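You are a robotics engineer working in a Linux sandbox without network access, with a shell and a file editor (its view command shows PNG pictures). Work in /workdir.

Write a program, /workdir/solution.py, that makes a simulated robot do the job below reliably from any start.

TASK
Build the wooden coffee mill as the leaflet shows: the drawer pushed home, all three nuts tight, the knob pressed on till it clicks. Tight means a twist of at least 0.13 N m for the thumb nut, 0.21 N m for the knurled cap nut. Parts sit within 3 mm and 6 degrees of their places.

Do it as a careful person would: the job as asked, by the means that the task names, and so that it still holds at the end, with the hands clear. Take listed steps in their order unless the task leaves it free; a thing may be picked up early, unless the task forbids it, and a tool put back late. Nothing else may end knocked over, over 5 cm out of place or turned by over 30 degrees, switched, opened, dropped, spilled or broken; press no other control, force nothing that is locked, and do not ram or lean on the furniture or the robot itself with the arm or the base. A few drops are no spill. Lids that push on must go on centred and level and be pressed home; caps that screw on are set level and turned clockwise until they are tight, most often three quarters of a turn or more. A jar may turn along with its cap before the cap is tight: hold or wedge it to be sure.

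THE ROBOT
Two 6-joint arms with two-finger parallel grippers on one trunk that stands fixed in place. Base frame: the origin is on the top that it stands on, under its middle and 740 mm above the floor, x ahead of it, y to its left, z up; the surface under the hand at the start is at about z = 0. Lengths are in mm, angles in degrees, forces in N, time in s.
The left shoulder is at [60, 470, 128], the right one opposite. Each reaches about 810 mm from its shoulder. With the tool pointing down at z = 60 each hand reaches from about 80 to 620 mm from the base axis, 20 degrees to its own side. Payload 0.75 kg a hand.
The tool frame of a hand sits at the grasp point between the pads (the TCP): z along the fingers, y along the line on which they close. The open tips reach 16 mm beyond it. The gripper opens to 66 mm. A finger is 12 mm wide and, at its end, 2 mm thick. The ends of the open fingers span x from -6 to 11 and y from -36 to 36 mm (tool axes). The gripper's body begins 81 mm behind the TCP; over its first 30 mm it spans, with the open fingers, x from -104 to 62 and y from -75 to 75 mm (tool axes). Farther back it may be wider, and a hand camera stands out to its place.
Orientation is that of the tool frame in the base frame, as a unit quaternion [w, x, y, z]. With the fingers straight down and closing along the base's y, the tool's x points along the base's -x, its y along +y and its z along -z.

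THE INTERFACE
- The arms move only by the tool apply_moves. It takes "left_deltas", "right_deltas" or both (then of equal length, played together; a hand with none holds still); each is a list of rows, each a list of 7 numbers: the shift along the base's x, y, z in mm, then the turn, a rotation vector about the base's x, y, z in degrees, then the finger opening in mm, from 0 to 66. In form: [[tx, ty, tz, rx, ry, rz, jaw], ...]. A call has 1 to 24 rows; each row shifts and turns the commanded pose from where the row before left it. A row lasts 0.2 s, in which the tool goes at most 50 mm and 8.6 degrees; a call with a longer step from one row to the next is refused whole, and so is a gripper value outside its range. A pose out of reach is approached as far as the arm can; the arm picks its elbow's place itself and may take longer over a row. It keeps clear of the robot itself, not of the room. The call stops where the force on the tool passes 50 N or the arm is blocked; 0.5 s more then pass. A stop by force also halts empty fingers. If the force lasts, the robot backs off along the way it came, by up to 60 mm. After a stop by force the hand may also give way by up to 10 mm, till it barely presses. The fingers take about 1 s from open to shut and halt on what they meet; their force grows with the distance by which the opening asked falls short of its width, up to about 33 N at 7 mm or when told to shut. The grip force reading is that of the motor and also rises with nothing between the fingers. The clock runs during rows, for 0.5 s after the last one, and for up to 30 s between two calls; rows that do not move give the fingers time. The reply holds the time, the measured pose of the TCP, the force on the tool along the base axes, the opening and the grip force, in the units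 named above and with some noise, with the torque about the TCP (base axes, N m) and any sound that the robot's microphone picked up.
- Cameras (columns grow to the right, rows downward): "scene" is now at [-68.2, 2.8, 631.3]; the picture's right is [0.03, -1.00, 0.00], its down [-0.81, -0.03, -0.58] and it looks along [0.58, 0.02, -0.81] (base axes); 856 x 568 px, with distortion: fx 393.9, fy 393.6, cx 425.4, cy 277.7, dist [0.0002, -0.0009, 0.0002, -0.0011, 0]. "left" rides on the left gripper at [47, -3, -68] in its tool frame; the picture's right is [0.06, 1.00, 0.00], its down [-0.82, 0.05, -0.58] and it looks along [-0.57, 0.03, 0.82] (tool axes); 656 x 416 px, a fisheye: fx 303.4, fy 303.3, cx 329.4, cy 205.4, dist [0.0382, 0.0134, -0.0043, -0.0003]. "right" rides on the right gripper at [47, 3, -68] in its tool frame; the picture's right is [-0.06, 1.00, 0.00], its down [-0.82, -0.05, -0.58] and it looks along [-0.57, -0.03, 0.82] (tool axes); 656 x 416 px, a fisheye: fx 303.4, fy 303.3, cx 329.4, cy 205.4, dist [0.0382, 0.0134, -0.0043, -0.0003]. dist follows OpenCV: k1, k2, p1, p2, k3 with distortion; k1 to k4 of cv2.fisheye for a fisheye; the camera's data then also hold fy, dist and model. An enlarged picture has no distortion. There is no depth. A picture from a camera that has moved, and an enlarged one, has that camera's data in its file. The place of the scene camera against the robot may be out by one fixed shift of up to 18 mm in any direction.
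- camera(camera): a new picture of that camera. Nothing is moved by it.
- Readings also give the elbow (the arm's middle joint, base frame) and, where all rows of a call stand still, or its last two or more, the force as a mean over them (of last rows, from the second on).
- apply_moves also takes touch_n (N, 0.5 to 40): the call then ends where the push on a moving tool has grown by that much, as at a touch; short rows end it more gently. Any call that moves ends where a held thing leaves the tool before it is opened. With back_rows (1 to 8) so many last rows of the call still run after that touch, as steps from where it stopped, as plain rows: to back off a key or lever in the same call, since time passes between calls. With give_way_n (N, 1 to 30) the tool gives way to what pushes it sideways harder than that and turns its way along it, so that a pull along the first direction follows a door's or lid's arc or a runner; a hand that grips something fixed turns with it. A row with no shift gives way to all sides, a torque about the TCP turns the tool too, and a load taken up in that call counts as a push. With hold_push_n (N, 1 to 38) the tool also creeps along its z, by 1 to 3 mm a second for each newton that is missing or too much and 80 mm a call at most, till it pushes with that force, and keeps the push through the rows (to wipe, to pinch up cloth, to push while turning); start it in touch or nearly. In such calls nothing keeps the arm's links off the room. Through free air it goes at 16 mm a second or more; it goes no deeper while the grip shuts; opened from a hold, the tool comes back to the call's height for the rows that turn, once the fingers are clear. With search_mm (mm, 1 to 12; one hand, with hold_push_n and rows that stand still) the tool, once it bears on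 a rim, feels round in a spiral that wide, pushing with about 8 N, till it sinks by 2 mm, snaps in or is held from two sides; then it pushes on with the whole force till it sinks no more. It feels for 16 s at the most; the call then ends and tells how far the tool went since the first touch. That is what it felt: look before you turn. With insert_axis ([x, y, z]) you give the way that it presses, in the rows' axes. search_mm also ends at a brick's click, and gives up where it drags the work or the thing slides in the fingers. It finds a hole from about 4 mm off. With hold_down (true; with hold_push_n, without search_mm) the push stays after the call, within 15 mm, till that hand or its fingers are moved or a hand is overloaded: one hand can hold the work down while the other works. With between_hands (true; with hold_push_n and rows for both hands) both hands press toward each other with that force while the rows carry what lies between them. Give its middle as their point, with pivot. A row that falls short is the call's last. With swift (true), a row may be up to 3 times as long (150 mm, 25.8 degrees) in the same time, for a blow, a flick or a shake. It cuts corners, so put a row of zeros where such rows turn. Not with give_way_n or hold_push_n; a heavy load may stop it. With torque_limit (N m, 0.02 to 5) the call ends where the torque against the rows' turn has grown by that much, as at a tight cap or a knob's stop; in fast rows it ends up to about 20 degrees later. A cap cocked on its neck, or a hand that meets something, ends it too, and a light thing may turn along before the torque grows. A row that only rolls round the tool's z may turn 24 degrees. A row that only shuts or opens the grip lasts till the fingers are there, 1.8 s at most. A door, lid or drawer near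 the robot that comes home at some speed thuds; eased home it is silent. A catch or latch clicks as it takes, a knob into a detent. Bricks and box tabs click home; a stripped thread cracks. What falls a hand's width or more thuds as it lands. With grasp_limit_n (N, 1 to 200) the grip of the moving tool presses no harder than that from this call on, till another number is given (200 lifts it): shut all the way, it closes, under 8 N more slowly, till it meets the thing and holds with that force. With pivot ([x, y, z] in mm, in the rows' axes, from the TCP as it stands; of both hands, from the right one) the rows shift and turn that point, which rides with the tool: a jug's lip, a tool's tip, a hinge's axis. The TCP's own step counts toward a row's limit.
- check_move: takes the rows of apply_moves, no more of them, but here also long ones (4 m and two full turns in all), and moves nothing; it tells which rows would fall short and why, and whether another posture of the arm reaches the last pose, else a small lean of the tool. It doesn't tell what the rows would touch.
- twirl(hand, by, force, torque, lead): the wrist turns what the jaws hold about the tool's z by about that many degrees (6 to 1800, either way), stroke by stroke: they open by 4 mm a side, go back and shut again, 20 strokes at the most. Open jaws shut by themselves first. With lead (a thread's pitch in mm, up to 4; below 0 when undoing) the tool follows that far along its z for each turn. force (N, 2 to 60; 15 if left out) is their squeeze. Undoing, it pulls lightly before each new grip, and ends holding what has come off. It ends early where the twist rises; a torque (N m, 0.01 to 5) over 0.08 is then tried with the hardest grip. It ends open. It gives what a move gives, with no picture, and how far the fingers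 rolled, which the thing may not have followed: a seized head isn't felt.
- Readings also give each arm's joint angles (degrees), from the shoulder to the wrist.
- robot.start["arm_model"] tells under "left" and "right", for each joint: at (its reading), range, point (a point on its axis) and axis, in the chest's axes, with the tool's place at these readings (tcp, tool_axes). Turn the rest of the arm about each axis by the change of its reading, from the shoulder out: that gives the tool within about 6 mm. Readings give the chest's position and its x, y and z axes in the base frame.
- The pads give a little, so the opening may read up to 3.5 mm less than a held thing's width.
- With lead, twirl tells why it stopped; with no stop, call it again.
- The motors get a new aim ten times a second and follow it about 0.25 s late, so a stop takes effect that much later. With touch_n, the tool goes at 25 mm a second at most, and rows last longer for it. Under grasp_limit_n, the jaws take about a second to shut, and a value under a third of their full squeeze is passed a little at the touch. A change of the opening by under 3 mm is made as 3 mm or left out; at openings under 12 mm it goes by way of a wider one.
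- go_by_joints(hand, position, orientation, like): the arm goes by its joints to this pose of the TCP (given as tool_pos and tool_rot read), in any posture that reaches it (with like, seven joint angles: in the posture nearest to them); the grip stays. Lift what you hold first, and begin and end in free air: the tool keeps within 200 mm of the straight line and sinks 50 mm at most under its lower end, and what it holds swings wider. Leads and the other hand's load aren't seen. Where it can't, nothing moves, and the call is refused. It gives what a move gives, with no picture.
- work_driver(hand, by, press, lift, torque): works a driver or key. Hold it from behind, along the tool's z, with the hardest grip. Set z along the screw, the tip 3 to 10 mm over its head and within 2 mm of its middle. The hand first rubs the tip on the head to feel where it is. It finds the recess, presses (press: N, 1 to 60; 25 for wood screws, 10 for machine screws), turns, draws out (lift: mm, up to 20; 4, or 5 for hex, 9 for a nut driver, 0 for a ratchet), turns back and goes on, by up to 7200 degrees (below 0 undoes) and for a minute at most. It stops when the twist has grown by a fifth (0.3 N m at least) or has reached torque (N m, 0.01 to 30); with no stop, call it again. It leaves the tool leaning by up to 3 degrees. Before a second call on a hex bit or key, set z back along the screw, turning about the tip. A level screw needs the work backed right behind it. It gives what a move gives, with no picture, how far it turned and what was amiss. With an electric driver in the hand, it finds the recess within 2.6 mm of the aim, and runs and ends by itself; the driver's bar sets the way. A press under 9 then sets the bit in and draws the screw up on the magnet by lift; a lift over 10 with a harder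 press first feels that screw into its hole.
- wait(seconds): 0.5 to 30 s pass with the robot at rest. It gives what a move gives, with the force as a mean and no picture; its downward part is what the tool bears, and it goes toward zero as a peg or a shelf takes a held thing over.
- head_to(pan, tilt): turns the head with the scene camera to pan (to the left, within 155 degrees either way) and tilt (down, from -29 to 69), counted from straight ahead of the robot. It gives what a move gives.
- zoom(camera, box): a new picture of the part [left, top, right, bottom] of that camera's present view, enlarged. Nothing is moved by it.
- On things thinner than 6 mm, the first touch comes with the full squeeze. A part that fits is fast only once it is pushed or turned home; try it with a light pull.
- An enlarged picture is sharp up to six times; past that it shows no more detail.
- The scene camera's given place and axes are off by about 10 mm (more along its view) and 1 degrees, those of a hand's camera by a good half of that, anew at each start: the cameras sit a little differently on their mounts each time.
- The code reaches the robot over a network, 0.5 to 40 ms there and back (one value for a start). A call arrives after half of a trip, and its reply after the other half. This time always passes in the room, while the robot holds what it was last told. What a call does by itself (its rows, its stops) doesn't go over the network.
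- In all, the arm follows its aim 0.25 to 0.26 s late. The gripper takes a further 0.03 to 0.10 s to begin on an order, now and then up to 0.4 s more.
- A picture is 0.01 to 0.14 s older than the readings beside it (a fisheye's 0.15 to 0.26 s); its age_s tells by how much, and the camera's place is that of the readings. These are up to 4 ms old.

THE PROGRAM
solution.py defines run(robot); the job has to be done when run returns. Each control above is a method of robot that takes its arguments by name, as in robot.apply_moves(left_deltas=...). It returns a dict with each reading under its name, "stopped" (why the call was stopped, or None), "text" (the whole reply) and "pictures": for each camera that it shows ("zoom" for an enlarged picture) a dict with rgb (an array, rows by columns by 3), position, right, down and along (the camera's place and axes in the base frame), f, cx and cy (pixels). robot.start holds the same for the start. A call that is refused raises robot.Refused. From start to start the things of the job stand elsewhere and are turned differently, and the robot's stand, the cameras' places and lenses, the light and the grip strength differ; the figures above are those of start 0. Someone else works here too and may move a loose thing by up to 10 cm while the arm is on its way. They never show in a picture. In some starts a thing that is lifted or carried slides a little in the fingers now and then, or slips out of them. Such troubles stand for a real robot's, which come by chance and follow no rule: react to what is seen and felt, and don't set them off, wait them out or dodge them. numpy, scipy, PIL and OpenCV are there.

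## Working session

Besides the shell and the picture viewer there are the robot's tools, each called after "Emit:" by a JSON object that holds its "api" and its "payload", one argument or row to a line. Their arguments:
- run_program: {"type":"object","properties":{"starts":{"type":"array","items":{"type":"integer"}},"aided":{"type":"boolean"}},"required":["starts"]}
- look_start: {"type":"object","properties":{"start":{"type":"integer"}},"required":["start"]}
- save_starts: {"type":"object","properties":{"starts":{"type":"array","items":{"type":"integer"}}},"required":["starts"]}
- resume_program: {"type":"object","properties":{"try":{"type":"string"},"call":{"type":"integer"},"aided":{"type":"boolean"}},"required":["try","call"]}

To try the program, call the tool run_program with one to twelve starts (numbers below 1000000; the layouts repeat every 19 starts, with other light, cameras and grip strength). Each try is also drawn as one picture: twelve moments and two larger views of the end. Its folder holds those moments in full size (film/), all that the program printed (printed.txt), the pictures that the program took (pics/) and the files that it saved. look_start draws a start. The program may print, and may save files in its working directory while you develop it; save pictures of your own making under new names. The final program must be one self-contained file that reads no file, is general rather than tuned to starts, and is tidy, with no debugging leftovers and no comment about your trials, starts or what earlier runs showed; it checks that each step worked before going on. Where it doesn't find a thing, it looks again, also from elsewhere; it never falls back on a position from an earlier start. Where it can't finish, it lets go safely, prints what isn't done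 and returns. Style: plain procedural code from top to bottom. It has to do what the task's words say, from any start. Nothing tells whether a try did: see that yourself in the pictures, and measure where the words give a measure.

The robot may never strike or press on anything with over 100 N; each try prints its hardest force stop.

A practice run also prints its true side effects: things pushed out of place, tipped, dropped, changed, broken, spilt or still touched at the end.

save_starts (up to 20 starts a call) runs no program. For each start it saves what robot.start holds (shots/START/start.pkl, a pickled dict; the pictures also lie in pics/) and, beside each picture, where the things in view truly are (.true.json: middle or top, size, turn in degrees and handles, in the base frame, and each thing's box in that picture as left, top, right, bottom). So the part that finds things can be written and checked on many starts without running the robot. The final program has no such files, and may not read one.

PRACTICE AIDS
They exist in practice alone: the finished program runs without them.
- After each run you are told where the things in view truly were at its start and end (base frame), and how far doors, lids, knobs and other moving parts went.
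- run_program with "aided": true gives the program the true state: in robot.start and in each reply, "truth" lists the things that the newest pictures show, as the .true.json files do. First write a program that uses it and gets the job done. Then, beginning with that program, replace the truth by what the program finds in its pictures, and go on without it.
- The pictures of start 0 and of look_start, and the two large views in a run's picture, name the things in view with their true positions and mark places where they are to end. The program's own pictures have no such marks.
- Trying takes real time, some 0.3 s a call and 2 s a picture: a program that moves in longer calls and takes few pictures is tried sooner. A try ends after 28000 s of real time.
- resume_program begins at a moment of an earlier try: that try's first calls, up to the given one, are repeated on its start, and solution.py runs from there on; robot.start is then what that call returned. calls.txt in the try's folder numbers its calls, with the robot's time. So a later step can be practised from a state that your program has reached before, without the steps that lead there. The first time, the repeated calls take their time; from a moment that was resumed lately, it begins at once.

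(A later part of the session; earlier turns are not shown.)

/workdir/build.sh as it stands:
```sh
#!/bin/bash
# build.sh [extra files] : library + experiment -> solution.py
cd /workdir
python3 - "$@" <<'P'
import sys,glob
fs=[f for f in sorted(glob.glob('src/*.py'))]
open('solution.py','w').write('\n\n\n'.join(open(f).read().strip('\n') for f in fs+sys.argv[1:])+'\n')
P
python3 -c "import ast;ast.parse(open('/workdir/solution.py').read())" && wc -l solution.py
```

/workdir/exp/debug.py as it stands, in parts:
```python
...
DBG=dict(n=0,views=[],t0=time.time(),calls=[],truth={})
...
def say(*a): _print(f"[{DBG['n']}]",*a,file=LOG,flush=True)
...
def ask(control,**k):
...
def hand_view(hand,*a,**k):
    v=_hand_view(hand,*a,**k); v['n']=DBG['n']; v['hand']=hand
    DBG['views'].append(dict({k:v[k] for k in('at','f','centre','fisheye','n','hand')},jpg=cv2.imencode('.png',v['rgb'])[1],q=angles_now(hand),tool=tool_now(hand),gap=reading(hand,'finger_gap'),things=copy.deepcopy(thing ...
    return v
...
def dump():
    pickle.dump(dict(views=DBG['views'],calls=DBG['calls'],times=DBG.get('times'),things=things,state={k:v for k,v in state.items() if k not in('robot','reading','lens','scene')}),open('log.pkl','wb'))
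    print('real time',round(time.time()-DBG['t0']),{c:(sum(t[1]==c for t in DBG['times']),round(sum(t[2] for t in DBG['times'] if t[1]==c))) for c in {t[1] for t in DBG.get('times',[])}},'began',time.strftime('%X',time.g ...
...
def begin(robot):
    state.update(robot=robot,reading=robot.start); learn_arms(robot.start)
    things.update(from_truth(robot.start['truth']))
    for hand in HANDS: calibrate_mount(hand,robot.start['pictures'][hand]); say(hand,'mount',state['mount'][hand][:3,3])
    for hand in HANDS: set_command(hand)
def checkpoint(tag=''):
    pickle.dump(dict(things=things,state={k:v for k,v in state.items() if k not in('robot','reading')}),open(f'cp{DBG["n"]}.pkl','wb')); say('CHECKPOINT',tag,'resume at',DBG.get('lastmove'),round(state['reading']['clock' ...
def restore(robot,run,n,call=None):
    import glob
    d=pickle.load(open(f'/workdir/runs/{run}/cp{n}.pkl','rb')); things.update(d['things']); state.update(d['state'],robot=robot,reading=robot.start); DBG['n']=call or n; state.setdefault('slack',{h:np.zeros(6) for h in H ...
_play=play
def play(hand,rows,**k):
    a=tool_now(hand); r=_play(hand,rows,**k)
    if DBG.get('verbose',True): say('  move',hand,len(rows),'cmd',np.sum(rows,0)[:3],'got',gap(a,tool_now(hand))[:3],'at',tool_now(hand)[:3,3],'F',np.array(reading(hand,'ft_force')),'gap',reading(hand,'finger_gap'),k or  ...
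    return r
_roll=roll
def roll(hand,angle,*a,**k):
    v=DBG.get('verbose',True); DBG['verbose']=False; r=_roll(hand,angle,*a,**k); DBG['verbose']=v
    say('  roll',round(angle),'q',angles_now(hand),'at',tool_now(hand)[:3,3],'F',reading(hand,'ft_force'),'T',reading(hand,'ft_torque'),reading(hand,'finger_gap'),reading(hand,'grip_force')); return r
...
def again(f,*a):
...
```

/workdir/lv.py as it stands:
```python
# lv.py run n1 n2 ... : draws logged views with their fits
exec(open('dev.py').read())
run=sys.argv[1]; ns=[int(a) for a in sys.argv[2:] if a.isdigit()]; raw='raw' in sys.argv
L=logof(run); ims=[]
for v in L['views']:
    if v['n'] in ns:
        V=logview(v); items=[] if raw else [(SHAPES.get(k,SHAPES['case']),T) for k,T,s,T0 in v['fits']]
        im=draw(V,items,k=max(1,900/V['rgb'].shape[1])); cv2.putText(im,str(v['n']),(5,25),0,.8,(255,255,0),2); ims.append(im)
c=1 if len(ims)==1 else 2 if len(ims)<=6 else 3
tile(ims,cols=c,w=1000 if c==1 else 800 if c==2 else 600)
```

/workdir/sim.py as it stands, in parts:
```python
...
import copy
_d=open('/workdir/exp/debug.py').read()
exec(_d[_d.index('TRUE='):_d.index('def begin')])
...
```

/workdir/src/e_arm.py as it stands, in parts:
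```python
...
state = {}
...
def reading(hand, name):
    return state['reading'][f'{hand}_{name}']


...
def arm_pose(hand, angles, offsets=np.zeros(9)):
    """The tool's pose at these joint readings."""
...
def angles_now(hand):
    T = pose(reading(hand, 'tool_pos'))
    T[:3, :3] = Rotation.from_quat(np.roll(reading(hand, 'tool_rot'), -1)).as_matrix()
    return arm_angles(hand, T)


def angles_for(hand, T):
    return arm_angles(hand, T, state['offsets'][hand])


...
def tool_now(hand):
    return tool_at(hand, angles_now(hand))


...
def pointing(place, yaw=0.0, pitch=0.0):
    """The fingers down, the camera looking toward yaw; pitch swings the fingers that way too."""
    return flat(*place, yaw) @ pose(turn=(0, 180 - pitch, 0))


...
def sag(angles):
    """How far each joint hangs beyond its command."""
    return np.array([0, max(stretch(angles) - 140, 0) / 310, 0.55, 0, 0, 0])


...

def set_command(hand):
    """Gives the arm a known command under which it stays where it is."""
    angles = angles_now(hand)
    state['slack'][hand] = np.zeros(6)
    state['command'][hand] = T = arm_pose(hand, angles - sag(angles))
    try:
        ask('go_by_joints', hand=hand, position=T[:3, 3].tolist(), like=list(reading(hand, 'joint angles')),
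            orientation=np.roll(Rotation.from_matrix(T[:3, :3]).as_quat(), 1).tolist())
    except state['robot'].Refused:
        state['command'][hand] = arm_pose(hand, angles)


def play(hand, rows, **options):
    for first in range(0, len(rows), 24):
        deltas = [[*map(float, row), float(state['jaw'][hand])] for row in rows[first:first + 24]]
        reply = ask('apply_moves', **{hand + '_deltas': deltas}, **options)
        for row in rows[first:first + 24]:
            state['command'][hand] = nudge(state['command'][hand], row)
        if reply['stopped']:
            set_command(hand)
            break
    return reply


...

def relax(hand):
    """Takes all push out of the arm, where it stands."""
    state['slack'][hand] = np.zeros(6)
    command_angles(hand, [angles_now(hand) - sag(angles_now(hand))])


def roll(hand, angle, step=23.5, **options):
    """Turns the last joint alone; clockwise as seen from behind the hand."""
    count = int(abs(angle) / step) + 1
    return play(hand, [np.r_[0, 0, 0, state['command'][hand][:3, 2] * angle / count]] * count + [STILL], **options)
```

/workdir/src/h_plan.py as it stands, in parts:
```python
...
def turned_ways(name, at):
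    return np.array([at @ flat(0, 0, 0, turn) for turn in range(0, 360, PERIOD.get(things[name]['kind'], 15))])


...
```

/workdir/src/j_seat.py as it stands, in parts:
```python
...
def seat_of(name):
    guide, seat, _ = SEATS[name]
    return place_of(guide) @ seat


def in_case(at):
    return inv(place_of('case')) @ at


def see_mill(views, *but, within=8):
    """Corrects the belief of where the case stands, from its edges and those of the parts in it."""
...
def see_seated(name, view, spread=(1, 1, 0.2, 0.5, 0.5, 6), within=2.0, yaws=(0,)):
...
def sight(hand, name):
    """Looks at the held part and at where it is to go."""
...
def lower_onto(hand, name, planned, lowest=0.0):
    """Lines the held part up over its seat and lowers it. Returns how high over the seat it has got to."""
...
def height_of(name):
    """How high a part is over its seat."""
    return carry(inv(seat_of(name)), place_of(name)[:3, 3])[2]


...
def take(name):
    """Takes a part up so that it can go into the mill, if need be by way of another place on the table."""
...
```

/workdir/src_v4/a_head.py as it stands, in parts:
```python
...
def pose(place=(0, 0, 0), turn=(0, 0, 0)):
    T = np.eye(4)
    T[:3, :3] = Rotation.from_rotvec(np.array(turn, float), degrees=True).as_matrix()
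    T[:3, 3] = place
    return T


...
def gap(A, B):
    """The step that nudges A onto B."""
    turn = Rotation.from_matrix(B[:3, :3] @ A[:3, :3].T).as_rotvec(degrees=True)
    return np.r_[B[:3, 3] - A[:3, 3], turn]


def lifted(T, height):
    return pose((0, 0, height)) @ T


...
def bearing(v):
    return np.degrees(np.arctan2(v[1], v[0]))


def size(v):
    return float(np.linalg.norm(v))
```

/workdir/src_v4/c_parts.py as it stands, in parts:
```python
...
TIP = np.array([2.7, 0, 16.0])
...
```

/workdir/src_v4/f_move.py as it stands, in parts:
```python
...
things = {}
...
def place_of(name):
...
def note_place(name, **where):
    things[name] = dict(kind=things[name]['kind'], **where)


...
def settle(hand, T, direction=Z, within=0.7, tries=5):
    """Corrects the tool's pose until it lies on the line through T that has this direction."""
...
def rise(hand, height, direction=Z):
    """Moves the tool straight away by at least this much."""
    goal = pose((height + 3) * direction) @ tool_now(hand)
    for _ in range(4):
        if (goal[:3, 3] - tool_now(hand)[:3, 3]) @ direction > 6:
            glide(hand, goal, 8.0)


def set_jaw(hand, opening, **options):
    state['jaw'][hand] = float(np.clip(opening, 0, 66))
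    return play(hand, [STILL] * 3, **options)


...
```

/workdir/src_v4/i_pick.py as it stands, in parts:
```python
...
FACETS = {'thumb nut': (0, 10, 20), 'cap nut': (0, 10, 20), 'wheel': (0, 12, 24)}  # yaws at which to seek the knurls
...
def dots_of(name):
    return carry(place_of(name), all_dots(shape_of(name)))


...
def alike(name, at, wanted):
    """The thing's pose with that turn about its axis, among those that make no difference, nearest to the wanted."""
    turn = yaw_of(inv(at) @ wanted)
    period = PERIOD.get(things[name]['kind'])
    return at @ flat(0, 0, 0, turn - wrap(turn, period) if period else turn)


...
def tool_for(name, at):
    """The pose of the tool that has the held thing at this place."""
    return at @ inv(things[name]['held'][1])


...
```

```bash
cd /workdir && sed -n '/^\[7[5-9]\]/,/^\[112\]/p' runs/022_start7/log.txt | cut -c1-150 | sed 's/  */ /g'; python3 lv.py 22_7 86 87 95 96 112 raw
```

```text
[75] move right 4 cmd [-1.02 -1.29 -6.15] got [-0.39 -2.34 -3.05] at [ 129.48 -119.43 41.76] F [0.2 1.3 4.6] gap 55.1 
[76] move right 3 cmd [0.35 5.93 1.4 ] got [-0.99 1.56 -1.66] at [ 128.49 -117.87 40.1 ] F [-1. -9.4 2.9] gap 55.1 
[77] move right 5 cmd [5.92 3.7 1.72] got [2.61 3.51 0.39] at [ 131.11 -114.37 40.49] F [-3.1 -6.4 2.1] gap 55.1 
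[78] move right 5 cmd [ 6.32 -0.11 -0.17] got [7.56 0.33 0.02] at [ 138.66 -114.04 40.51] F [-0.9 -7.4 1.4] gap 55.1 
[79] move right 4 cmd [4.13 1.07 0.14] got [4.27 2.48 0.09] at [ 142.93 -111.56 40.6 ] F [-0.2 -8. 0.5] gap 55.1 
[81] fit drawer share 0.49 moved [ 0.42 0.19 -0.36 0.66 -1.37 0. ] 0.2s
[81] fit mix share 0.50 moved [ 0.07 0.54 0.63 0.07 -0.13 -0.07] 0.2s
[82] move right 5 cmd [10.9 6.06 1.6 ] got [10.61 4.91 1.21] at [ 153.54 -106.65 41.81] F [-0.8 -6.5 1.9] gap 55.1 
[83] move right 5 cmd [11.3 5.1 0.32] got [11.22 5.04 0.43] at [ 164.77 -101.61 42.24] F [-2. -7.7 1.3] gap 55.1 
[84] move right 5 cmd [11.51 5.24 -0.04] got [11.29 5.79 -0.19] at [176.05 -95.82 42.05] F [-2. -8.7 0.4] gap 55.1 
[85] move right 5 cmd [ 8.62 3.07 -0.32] got [ 7.43 3.11 -0.68] at [183.48 -92.71 41.37] F [-3.1 -8.7 3.7] gap 55.1 
[86] move right 4 cmd [2.92 0.73 0. ] got [3.27 1.4 0.2 ] at [186.75 -91.3 41.57] F [-0.7 -7.7 1.6] gap 55.1 
[88] fit drawer share 0.44 moved [ 0.21 0.07 -0.2 0.18 -0.47 -0.04] 0.2s
[88] fit mix share 0.48 moved [ 0.1 0.52 0.56 0.14 -0.35 0.26] 0.2s
[89] move right 2 cmd [-1.17 -0.61 0.81] got [0. 0. 0.] at [186.75 -91.3 41.57] F [-0.6 -5. 1.3] gap 55.1 
[90] move right 3 cmd [0. 0. 0.] got [0.31 0.08 0.19] at [187.06 -91.22 41.76] F [-0.4 -5.6 0. ] gap 64.0 
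[91] move right 7 cmd [ 1.68 1.48 50.07] got [ 0.24 1.23 40.5 ] at [187.3 -90. 82.26] F [ 0.6 1. -6.9] gap 64.0 
[93] move right 28 cmd [-49.26 -27.51 -25.62] got [-53.42 -21.65 -8.75] at [ 133.88 -111.65 73.51] F [0. 0.7 4.2] gap 0.0 
[94] move right 5 cmd [ 2.42 -1.16 -12.07] got [ 2.71 -1.82 -13.06] at [ 136.59 -113.47 60.45] F [-0.1 1. 4.7] gap 0.0 
[95] move right 5 cmd [ -2.79 1.26 -12.09] got [-0.06 2.27 -7.58] at [ 136.53 -111.2 52.87] F [-1.7 -1.4 14.3] gap 0.0 
[96] move right 5 cmd [-1.56 -1.51 -7.24] got [-4.76 -1.17 -7.5 ] at [ 131.77 -112.37 45.38] F [-3.4 -2.3 12.9] gap 0.0 
[97] move right 4 cmd [ 5.29 -0.43 -2.45] got [-1.57 -0.47 -3.66] at [ 130.2 -112.83 41.72] F [-5.3 -1.2 13.1] gap 0.0 
[98] move right 5 cmd [7.02 5.48 5.21] got [1.7 2.19 2.19] at [ 131.9 -110.64 43.9 ] F [ -8.5 -13.6 11.6] gap 0.0 
[99] move right 5 cmd [ 6.66 0.09 -1.12] got [ 2.3 2.78 -0.52] at [ 134.2 -107.86 43.38] F [ -9.2 -12.7 12.6] gap 0.0 
[100] move right 5 cmd [ 7.21 -3.68 -1.51] got [2.11 0.75 0.31] at [ 136.3 -107.11 43.69] F [-12.3 -5. 15.2] gap 0.0 
[101] move right 5 cmd [ 7.86 -2.03 0.05] got [13.32 -2.2 -0.52] at [ 149.63 -109.3 43.17] F [-9.4 -3.8 11.7] gap 0.0 
[102] move right 5 cmd [ 4.06 4.42 -0.61] got [ 4.42 2.85 -0.57] at [ 154.05 -106.45 42.6 ] F [-9.3 -9.3 11.4] gap 0.0 
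[103] move right 5 cmd [4.9 4.67 0.26] got [4.57 3.6 0.34] at [ 158.62 -102.85 42.94] F [-10.3 -12.4 13.6] gap 0.0 
[104] move right 5 cmd [6.16 2.41 0.1 ] got [4.14 2.96 0.53] at [162.76 -99.89 43.47] F [-10.7 -11.7 15.1] gap 0.0 
[105] move right 5 cmd [ 5.85 1.37 -0.63] got [4.04 2.37 0.06] at [166.8 -97.51 43.52] F [-12. -11.9 15. ] gap 0.0 
[106] move right 5 cmd [ 5.7 -0.29 -1. ] got [ 4.2 2.05 -0.17] at [171. -95.46 43.35] F [-12.4 -10.2 15.7] gap 0.0 
[107] move right 5 cmd [ 5.55 0.39 -0.4 ] got [2.81 0.8 0.09] at [173.81 -94.66 43.44] F [-13.1 -8.7 16.7] gap 0.0 
[108] move right 5 cmd [ 5.53 0.47 -0.82] got [1.92 3.52 2.68] at [175.72 -91.14 46.12] F [-16.2 -11.4 21.9] gap 0.0 
[109] move right 3 cmd [-25.24 -10.34 4.2 ] got [ 1.07 -8.56 1.45] at [176.79 -99.7 47.58] F [-0.3 13.1 8.7] gap 0.0 
[110] move right 9 cmd [ 2.03 4.34 67.18] got [ 3.6 -10.75 48.69] at [ 180.39 -110.46 96.26] F [-0.3 0.8 -6.7] gap 66.0 
[111] move right 4 cmd [-4.04 11.15 15.01] got [-2.01 9.9 14.25] at [ 178.38 -100.56 110.51] F [ 0.6 1.6 -4.4] gap 66.0 
[112] fit mix share 0.16 moved [24.78 4.98 0.37 -0.03 -0.05 2.5 ] 0.2s
```

```bash
cd /workdir && python3 - <<'E'
s=open('src/e_arm.py').read()
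a=s.index("def set_command"); b=s.index("def play")
s=s[:a]+'''def relax(hand):
    """Takes all push out of the arm: it gets a known command under which it stays where it is."""
    angles = angles_now(hand)
    state['slack'][hand] = np.zeros(6)
    state['command'][hand] = T = arm_pose(hand, angles - sag(angles))
    try:
        ask('go_by_joints', hand=hand, position=T[:3, 3].tolist(), like=list(reading(hand, 'joint angles')),
            orientation=np.roll(Rotation.from_matrix(T[:3, :3]).as_quat(), 1).tolist())
    except state['robot'].Refused as e:
        say('REFUSED', e)
        state['command'][hand] = arm_pose(hand, angles)


'''+s[b:]
a=s.index('def relax(hand):\n    """Takes all push out of the arm, where'); b=s.index("def roll")
s=s[:a]+s[b:]
s=s.replace("""        if reply['stopped']:
            set_command(hand)""","""        if reply['stopped'] or 'out of reach' in reply['text']:
            relax(hand)""")
open('src/e_arm.py','w').write(s)
s=open('exp/debug.py').read().replace('set_command','relax'); open('exp/debug.py','w').write(s)
E
cat > src/k_nuts.py <<'E'
# ---------------------------------------------------------------- the nuts

STROKE = 163.0  # the wrist rolls from this far one way to this far the other
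THREAD = 1.2
TWIST = {'thumb nut': 0.33, 'cap nut': 0.42}  # what the wrist should read; its friction is part of that


def roll_to(hand, angle, **options):
    return roll(hand, angle - angles_now(hand)[5], **options)


def twist_of(hand):
    return -np.array(reading(hand, 'ft_torque')) @ tool_now(hand)[:3, 2]


def see_nut(hand, name):
    close = hand_view(hand, dots_of(name), 25)
    see_mill([hand_view(hand), close])
    share = see_seated(name, close, (0.7, 0.7, 2, 1, 1, 20), 3, FACETS[things[name]['kind']])
    say('nut', share, gap(seat_of(name), place_of(name)), [(t['name'], t['yaw']) for t in DBG['truth'].values() if t['name'] in ('mill case', 'mill crank', 'burr shaft', 'knurled cap nut')])


def centre_on(hand, name, within, pad=0.0):
    """Sets the open fingers round the nut, with its axis this far along their pads."""
    T = pointing(place_of(name)[:3, 3] * [1, 1, 0] + (seat_of(name)[2, 3] + 4 + TIP[2]) * Z,
                 bearing(-tool_now(hand)[:3, 0])) @ pose(-pad * X)
    miss = gap(T, tool_now(hand))
    say('off', miss)
    if size(miss[:2]) > within or not -2.5 < miss[2] < 2.5 + 0.7 * height_of(name):
        settle(hand, T, within=1.0)
        relax(hand)
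        say('off', gap(T, tool_now(hand)))


def start_nut(name):
    hand, width, _ = take(name)
    goal = min(turned_ways(name, seat_of(name)), key=lambda at: abs(angles_for(hand, tool_for(name, at))[5] + 150))
    lower_onto(hand, name, goal, 2.0)
    sight(hand, name)
    say('rel', gap(seat_of(name), alike(name, place_of(name), seat_of(name))))
    return hand, width


def run_down(hand, name, width, strokes=12):
    for _ in range(strokes):
        before, height = angles_now(hand)[5], height_of(name)
        stopped = roll_to(hand, STROKE, torque_limit=0.1)['stopped']
        set_jaw(hand, width + 11)
        note_place(name, seat=in_case(lifted(seat_of(name), max(0, height - THREAD * (angles_now(hand)[5] - before) / 360))))
        roll_to(hand, -STROKE)
        see_nut(hand, name)
        if stopped:
            return
        centre_on(hand, name, 2.0)
        set_jaw(hand, 0, grasp_limit_n=15)


def tighten(hand, name, width):
    for _ in range(4):
        centre_on(hand, name, 1.2, 2.0)
        set_jaw(hand, 0, grasp_limit_n=200)
        firm, twists = reading(hand, 'finger_gap'), [0.0]
        while len(twists) < 10 and twists[-1] < TWIST[things[name]['kind']] and reading(hand, 'finger_gap') > firm - 2:
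            roll(hand, 8, 4.1)
            twists.append(twist_of(hand))
        say('twists', np.array(twists))
        roll(hand, -3)
        set_jaw(hand, width + 11)
        roll_to(hand, -STROKE)
        see_nut(hand, name)
        if twists[-1] >= TWIST[things[name]['kind']]:
            return
E
cat > exp/e21.py <<'E'
def run(robot):
  try:
    restore(robot,'022_start10',370,368)
    for name in ('thumb nut 2','cap nut'):
        hand,width=again(start_nut,name); checkpoint('on stud')
        run_down(hand,name,width,10 if 'thumb' in name else 3); checkpoint('down')
        if 'thumb' in name: tighten(hand,name,width); rise(hand,60)
  finally: checkpoint(); dump()
E
./build.sh exp/debug.py exp/e21.py; grep "CHECKPOINT" runs/022_start10/log.txt | tail -2
```

```text
1671 solution.py
[370] CHECKPOINT crank resume at 368 529.2
[370] CHECKPOINT  resume at 368 529.2
```

Emit:
{"api": "resume_program", "payload": {
  "try": "022_start10",
  "call": 368,
  "aided": true
}}

```text
start 10: the program ran to its end; ended at 738 s after 131 calls; force stops 0; side effects: mill dome is still touched; picture: runs/025_start10/film.png
truly, at the start (base frame, mm): mill case middle [193.0, -47.0, 76.0], turned 76.0 degrees; burr shaft middle [232.0, 91.0, 54.0], turned 86.0 degrees; ring burr middle [426.0, -20.0, 7.0], turned -87.0 degrees; mill hopper middle [380.0, 266.0, 23.0], turned 154.0 degrees; bearing bridge middle [102.0, 219.0, 3.0], turned 105.0 degrees; nylon collar middle [344.0, -29.0, 4.0], turned -71.0 degrees; notched wheel middle [300.0, 104.0, 2.0], turned 150.0 degrees; mill crank middle [322.0, -252.0, 10.0], turned -165.0 degrees; mill drawer middle [171.0, -256.0, 18.0], turned -106.0 degrees; thumb nut middle [353.0, 23.0, 4.0],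 turned -173.0 degrees; thumb nut middle [215.0, 183.0, 4.0], turned -17.0 degrees; knurled cap nut middle [511.0, -290.0, 7.0], turned 146.0 degrees; crank knob middle [285.0, -335.0, 12.0], turned -141.0 degrees; shaft block middle [392.0, 105.0, 25.0], turned -88.0 degrees; leaflet middle [583.0, -27.0, 130.0], turned -84.0 degrees
truly, at the end (base frame, mm): mill case middle [165.0, -28.0, 76.0], turned 64.0 degrees; burr shaft middle [165.0, -28.0, 134.0], turned -56.0 degrees; ring burr middle [165.0, -28.0, 95.0], turned -117.0 degrees; mill hopper middle [165.0, -28.0, 103.0], turned -2.0 degrees; bearing bridge middle [166.0, -28.0, 139.0], turned 63.0 degrees; notched wheel middle [165.0, -28.0, 161.0], turned 168.0 degrees; mill crank middle [188.0, -61.0, 177.0], turned -56.0 degrees; mill drawer middle [186.0, -39.0, 30.0], turned 64.0 degrees; thumb nut middle [353.0, 23.0, 4.0], turned -173.0 degrees; thumb nut middle [187.0, 17.0, 150.0], turned 118.0 degrees; knurled cap nut middle [166.0, -28.0, 195.0], turned 133.0 degrees; crank knob middle [285.0, -335.0, 12.0], turned -141.0 degrees; shaft block middle [392.0, 105.0, 25.0], turned -88.0 degrees; leaflet middle [584.0, -27.0, 130.0], turned -84.0 degrees
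[499] real time 783 {'zoom': (23, 21), 'apply_moves': (85, 256), 'go_by_joints': (6, 7), 'camera': (17, 16)} began 08:17:56
```

```bash
cd /workdir && grep -v "  move" runs/025_start10/log.txt | tail -120
```

```text
[368] ===== thumb nut 2 0.00631096598249569 left pitch 0.0
[372] fit thumb nut share 0.38 moved [ 3.17 -1.32  1.43  0.03  0.3  28.46] 0.4s
[374] fit thumb nut share 0.41 moved [-0.1  -0.31 -0.58  0.03  0.13 -0.08] 0.4s
[380] fit thumb nut share 0.38 moved [ 0.48 -0.04 -0.13  0.19 -0.34 -0.14] 0.3s
[384] fit thumb nut share 0.37 moved [ 0.    0.05 -0.    0.08 -0.07 -0.24] 0.2s
[384] fit mix share 0.33 moved [ 0.65 -0.15  0.11 -0.24 -0.32 -0.14] 0.5s
[388] fit thumb nut share 0.39 moved [ 0.01 -0.12  0.12 -0.17 -0.05  0.02] 0.2s
[388] fit mix share 0.42 moved [ 0.08 -0.29 -0.09 -0.13 -0.08  0.23] 0.4s
[398] fit thumb nut share 0.40 moved [ 0.06 -0.1   0.02 -0.73 -0.65 -0.25] 0.2s
[398] fit mix share 0.45 moved [ 0.15 -0.12  0.15 -0.02 -0.02  0.15] 0.4s
[398] rel [-0.93  0.55  8.58 -1.15 -0.48  0.01]
[398] CHECKPOINT on stud resume at 396 569.7
[399]   roll 320 q [-73.06  34.27  57.93  -1.79  89.58 162.78] at [189.62  16.19 169.83] F [-2.2, 6.1, -7.8] T [-0.23, -0.11, 0.02] 20.1 33.0
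[401]   roll -326 q [ -73.1    34.27   57.89   -1.78   89.49 -162.41] at [189.41  15.69 170.04] F [0.1, 0.1, -2.6] T [-0.26, -0.19, 0.02] 33.4 0.0
[403] fit mix share 0.38 moved [-0.42 -0.08 -0.11 -0.04  0.02  0.12] 0.4s
[403] fit thumb nut share 0.41 moved [-0.53  0.75  0.1  -0.94 -0.42 -6.6 ] 0.2s
[403] nut 0.41099074070425723 [-0.53  0.73  7.59 -0.94 -0.42 -6.6 ] [('mill case', 64.0), ('burr shaft', -1.0), ('mill crank', -1.0), ('knurled cap nut', 146.0)]
[403] off [-0.01 -1.07  5.7   0.03  0.73 -0.  ]
[405]   roll 326 q [-72.97  34.28  57.98  -1.95  89.52 162.51] at [189.73  16.2  169.52] F [0.9, -2.2, 0.1] T [0.17, 0.13, 0.02] 20.9 14.7
[407]   roll -326 q [ -73.02   34.29   57.77   -1.99   89.48 -163.13] at [189.51  15.19 170.54] F [1.0, -2.3, -0.3] T [-0.01, -0.11, -0.01] 33.1 0.1
[409] fit mix share 0.39 moved [-0.29 -0.36  0.27 -0.1   0.1  -0.11] 0.4s
[409] fit thumb nut share 0.43 moved [-0.54  0.74  0.19 -0.75 -0.42  2.54] 0.2s
[409] nut 0.43058079984437464 [-0.53  0.74  6.68 -0.75 -0.42  2.54] [('mill case', 64.0), ('burr shaft', -1.0), ('mill crank', -1.0), ('knurled cap nut', 146.0)]
[409] off [ 0.33 -1.77  6.37 -0.14  0.9  -0.  ]
[411]   roll 326 q [-72.91  34.21  57.99  -1.87  89.33 162.42] at [190.63  15.89 170.05] F [-0.1, 1.0, -0.3] T [-0.21, 0.05, 0.07] 22.0 13.0
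[413]   roll -326 q [ -72.95   34.27   57.82   -1.83   89.67 -162.75] at [190.33  16.29 170.43] F [-2.5, 6.3, -5.4] T [-0.31, 0.01, -0.03] 33.1 0.2
[415] fit mix share 0.36 moved [ 0.8  -0.24  0.34 -0.09 -0.04 -0.16] 0.4s
[415] fit thumb nut share 0.42 moved [-0.47  0.7   0.35 -0.73 -0.45  7.61] 0.2s
[415] nut 0.417118894328514 [-0.48  0.7   5.92 -0.73 -0.45  7.61] [('mill case', 64.0), ('burr shaft', -1.0), ('mill crank', -1.0), ('knurled cap nut', 146.0)]
[415] off [ 0.43 -0.98  6.28  0.11  0.81  0.  ]
[417]   roll 326 q [-72.9   34.29  57.86  -1.95  89.62 162.58] at [190.33  16.3  170.02] F [-2.5, 7.1, -1.7] T [0.1, 0.11, 0.05] 22.0 12.3
[419]   roll -326 q [ -72.96   34.31   57.83   -1.84   89.61 -162.91] at [190.33  16.09 170.03] F [-1.2, 4.2, -3.4] T [-0.15, 0.08, 0.0] 33.1 0.0
[421] fit mix share 0.38 moved [ 0.09 -0.61  0.59 -0.07  0.02 -0.23] 0.4s
[421] fit thumb nut share 0.41 moved [-0.45  0.79 -0.04 -0.54 -0.39 12.26] 0.2s
[421] nut 0.4137891830829197 [-0.46  0.79  4.78 -0.54 -0.39 12.26] [('mill case', 64.0), ('burr shaft', -1.0), ('mill crank', -1.0), ('knurled cap nut', 146.0)]
[421] off [ 0.42 -1.17  5.72  0.11  0.82  0.  ]
[423]   roll 326 q [-72.9   34.27  57.88  -1.87  89.55 162.58] at [190.63  16.19 170.13] F [-0.6, 1.9, -0.8] T [0.16, -0.02, 0.02] 20.9 15.1
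[425]   roll -326 q [ -73.02   34.2    57.87   -1.84   89.67 -163.15] at [189.63  16.39 170.73] F [2.0, -1.0, -0.5] T [0.21, -0.05, -0.06] 33.1 0.2
[427] fit mix share 0.38 moved [-0.12 -0.09  0.29 -0.03  0.03 -0.05] 0.4s
[427] fit thumb nut share 0.38 moved [-0.51  0.75  0.36 -0.56 -0.5  14.09] 0.2s
[427] nut 0.37652330159518743 [-0.51  0.75  4.03 -0.56 -0.5  14.09] [('mill case', 64.0), ('burr shaft', -1.0), ('mill crank', -1.0), ('knurled cap nut', 146.0)]
[427] off [-0.13 -1.12  6.34  0.1   0.82  0.  ]
[429] off [ 0.57 -0.42  2.22 -0.23  0.18 -0.03]
[431]   roll 326 q [-73.15  33.74  59.46  -1.46  88.09 162.87] at [189.72  17.2  166.2 ] F [-2.7, 7.0, -3.1] T [-0.29, 0.19, 0.01] 20.9 15.8
[433]   roll -326 q [ -73.17   33.75   59.21   -1.36   88.14 -162.3 ] at [190.11  16.49 167.42] F [3.1, -10.8, 2.9] T [0.31, 0.03, -0.04] 33.8 0.2
[435] fit mix share 0.39 moved [ 0.19 -0.29  0.44 -0.09 -0.01 -0.08] 0.4s
[435] fit thumb nut share 0.38 moved [ -0.59   0.73   0.06  -0.76  -0.19 -11.32] 0.3s
[435] nut 0.384140702469734 [ -0.58   0.73   2.99  -0.76  -0.19 -11.32] [('mill case', 64.0), ('burr shaft', -1.0), ('mill crank', -1.0), ('knurled cap nut', 146.0)]
[435] off [ 0.34 -1.37  3.1  -0.38  0.17 -0.  ]
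[437] STOPPED apply_moves stopped in row 12 (left hand): the torque grew by the amount asked; the commanded pose is now the measured one
[437] TEXT stopped in row 12 (left hand): the torque grew by the amount asked; the commanded pose is now the measured one
[438]   roll 326 q [-72.53  33.73  59.38  -1.23  88.41  74.74] at [195.09  19.59 166.7 ] F [-2.2, 4.3, -0.1] T [-0.31, -0.24, 0.05] 20.5 12.0
[440]   roll -238 q [ -72.55   33.76   59.31   -1.21   88.49 -162.99] at [194.99  19.59 166.79] F [0.8, -1.1, -1.9] T [-0.01, -0.12, -0.01] 33.8 0.1
[442] fit mix share 0.37 moved [-0.32 -0.54 -0.22 -0.03  0.05 -0.16] 0.4s
[442] fit thumb nut share 0.37 moved [-0.61  0.67  0.51 -0.53 -0.36  6.02] 0.2s
[442] nut 0.3737357884685524 [-0.6   0.67  2.69 -0.53 -0.36  6.02] [('mill case', 64.0), ('burr shaft', -1.0), ('mill crank', -1.0), ('knurled cap nut', 146.0)]
[442] CHECKPOINT down resume at 440 647.4
[442] off [5.02 0.03 2.7  0.1  0.17 0.  ]
[444] off [ 0.96 -1.17  1.85 -0.24 -0.14  0.15]
[446]   roll 8 q [ -73.1    33.51   59.92   -1.15   87.94 -157.37] at [190.74  18.89 165.72] F [-0.6, -0.4, 0.3] T [-0.28, 0.21, 0.21] 20.9 33.1
[447]   roll 8 q [ -73.03   33.45   60.01   -1.17   87.93 -150.31] at [191.15  19.39 165.72] F [-1.7, 1.7, -0.2] T [-0.16, -0.15, 0.43] 20.5 33.4
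[447] twists [0.   0.21 0.43]
[448]   roll -3 q [ -73.03   33.45   60.01   -1.17   87.93 -150.06] at [191.15  19.39 165.71] F [-0.7, 5.5, 0.2] T [-0.24, -0.03, -0.1] 20.5 32.9
[450]   roll -13 q [ -73.08   33.45   59.93   -1.01   88.03 -162.71] at [191.25  19.49 166.12] F [0.9, 0.2, -1.1] T [0.09, 0.15, -0.02] 33.4 0.0
[452] fit mix share 0.39 moved [ 0.43 -0.35 -0.04 -0.06 -0.02  0.  ] 0.4s
[452] fit thumb nut share 0.41 moved [ 0.09  0.02 -0.12 -0.1  -0.12 -0.78] 0.2s
[452] nut 0.41142609154324467 [-0.52  0.69  2.57 -0.65 -0.46  5.25] [('mill case', 64.0), ('burr shaft', -1.0), ('mill crank', -1.0), ('knurled cap nut', 146.0)]
[453] ===== cap nut 0.01791508398590982 right pitch 0.0
[456] fit cap nut share 0.35 moved [ 1.35 -2.09 -0.48 -0.07  0.16 28.82] 0.4s
[458] fit cap nut share 0.42 moved [ 0.16  0.03 -0.26 -0.    0.1   0.09] 0.4s
[464] fit cap nut share 0.37 moved [ 0.21 -0.53  0.16 -0.33  0.28  0.01] 0.2s
[468] fit cap nut share 0.41 moved [-0.06 -0.08 -0.19 -0.06  0.02  0.01] 0.2s
[468] fit mix share 0.45 moved [-0.62 -1.54  0.17 -0.17  0.25 -0.1 ] 0.7s
[468] fit shaft share 0.29 moved [-0.49 -1.11  0.    0.01 -0.04 -0.01] 0.1s
[472] fit cap nut share 0.42 moved [-0.02 -0.01 -0.08 -0.04 -0.03  0.2 ] 0.2s
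[472] fit mix share 0.46 moved [ 0.16 -0.5  -0.33 -0.13 -0.16  0.12] 0.7s
[472] fit shaft share 0.29 moved [-0.43 -1.63  0.    0.05  0.04 -0.35] 0.2s
[479] fit cap nut share 0.43 moved [ 0.1   0.01  0.1  -0.13 -0.44 -0.26] 0.2s
[479] fit mix share 0.42 moved [-0.28  0.25  0.94  0.05 -0.1   0.33] 0.7s
[479] fit shaft share 0.00 moved [0. 0. 0. 0. 0. 0.] 0.0s
[479] rel [ 1.41  0.75  6.44  0.3  -0.57 -0.02]
[479] CHECKPOINT on stud resume at 477 699.4
[480]   roll 316 q [ 74.77  29.6   57.8    3.64  92.55 162.91] at [170.11 -30.64 208.27] F [0.6, -0.9, -3.0] T [0.14, -0.13, 0.04] 22.8 32.6
[482]   roll -326 q [  74.71   29.71   57.6     3.9    92.79 -162.64] at [169.71 -30.55 208.53] F [2.4, 7.2, 2.5] T [-0.2, 0.05, 0.01] 35.0 0.1
[484] fit mix share 0.36 moved [ 0.23 -0.46 -0.5  -0.14 -0.17 -0.18] 0.6s
[484] fit cap nut share 0.38 moved [ 1.1   1.93  1.39 -0.08 -0.9  14.58] 0.3s
[484] nut 0.38019820172492647 [ 1.08  1.94  6.8  -0.08 -0.9  14.58] [('mill case', 64.0), ('burr shaft', 111.0), ('mill crank', 111.0), ('knurled cap nut', 64.0)]
[484] off [ 1.72 -0.62  6.76  0.66  1.41 -0.  ]
[486]   roll 326 q [ 74.82  29.64  57.72   3.6   92.74 163.12] at [169.82 -30.93 208.37] F [-1.0, -2.5, 0.0] T [0.16, -0.07, 0.02] 22.0 14.6
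[488]   roll -326 q [  74.84   29.6    57.61    3.9    93.04 -162.6 ] at [168.42 -31.34 209.33] F [-2.5, -7.1, -4.8] T [0.25, -0.09, -0.05] 34.2 0.1
[490] fit mix share 0.42 moved [-0.11  0.63  0.42  0.06  0.06  0.22] 0.6s
[490] fit cap nut share 0.40 moved [  0.67   2.23   0.29  -0.54  -0.8  -14.74] 0.3s
[490] nut 0.40286208967611775 [  0.69   2.21   6.    -0.54  -0.8  -14.74] [('mill case', 64.0), ('burr shaft', -103.0), ('mill crank', -103.0), ('knurled cap nut', 95.0)]
[490] off [ 0.49 -1.62  7.17  0.5   1.45 -0.  ]
[492] off [0.69 0.13 0.76 0.23 0.1  0.21]
[494]   roll 325 q [ 75.48  29.83  58.46   2.52  91.76 162.88] at [168.71 -29.38 203.03] F [-1.0, -2.3, -0.8] T [0.27, -0.02, 0.03] 22.0 14.3
[496]   roll -326 q [  75.38   29.85   58.21    2.44   92.04 -162.59] at [169.72 -29.78 204.14] F [-0.5, -4.2, -2.3] T [-0.06, -0.06, -0.01] 35.0 0.1
[498] fit mix share 0.41 moved [ 0.31 -0.48  0.18 -0.23 -0.15 -0.08] 0.6s
[498] fit cap nut share 0.38 moved [ 1.17  2.21  1.32 -0.18 -0.84 -7.  ] 0.3s
[498] nut 0.38134433565668413 [ 1.16  2.23  6.21 -0.18 -0.84 -7.  ] [('mill case', 64.0), ('burr shaft', -56.0), ('mill crank', -56.0), ('knurled cap nut', 133.0)]
[498] off [ 1.58 -0.07  2.24  0.28  0.    0.  ]
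[499] CHECKPOINT down resume at 499 737.7
[499] CHECKPOINT  resume at 499 737.7
[499] PRINT real time 783 {'zoom': (23, 21), 'apply_moves': (85, 256), 'go_by_joints': (6, 7), 'camera': (17, 16)} began 08:17:56
```

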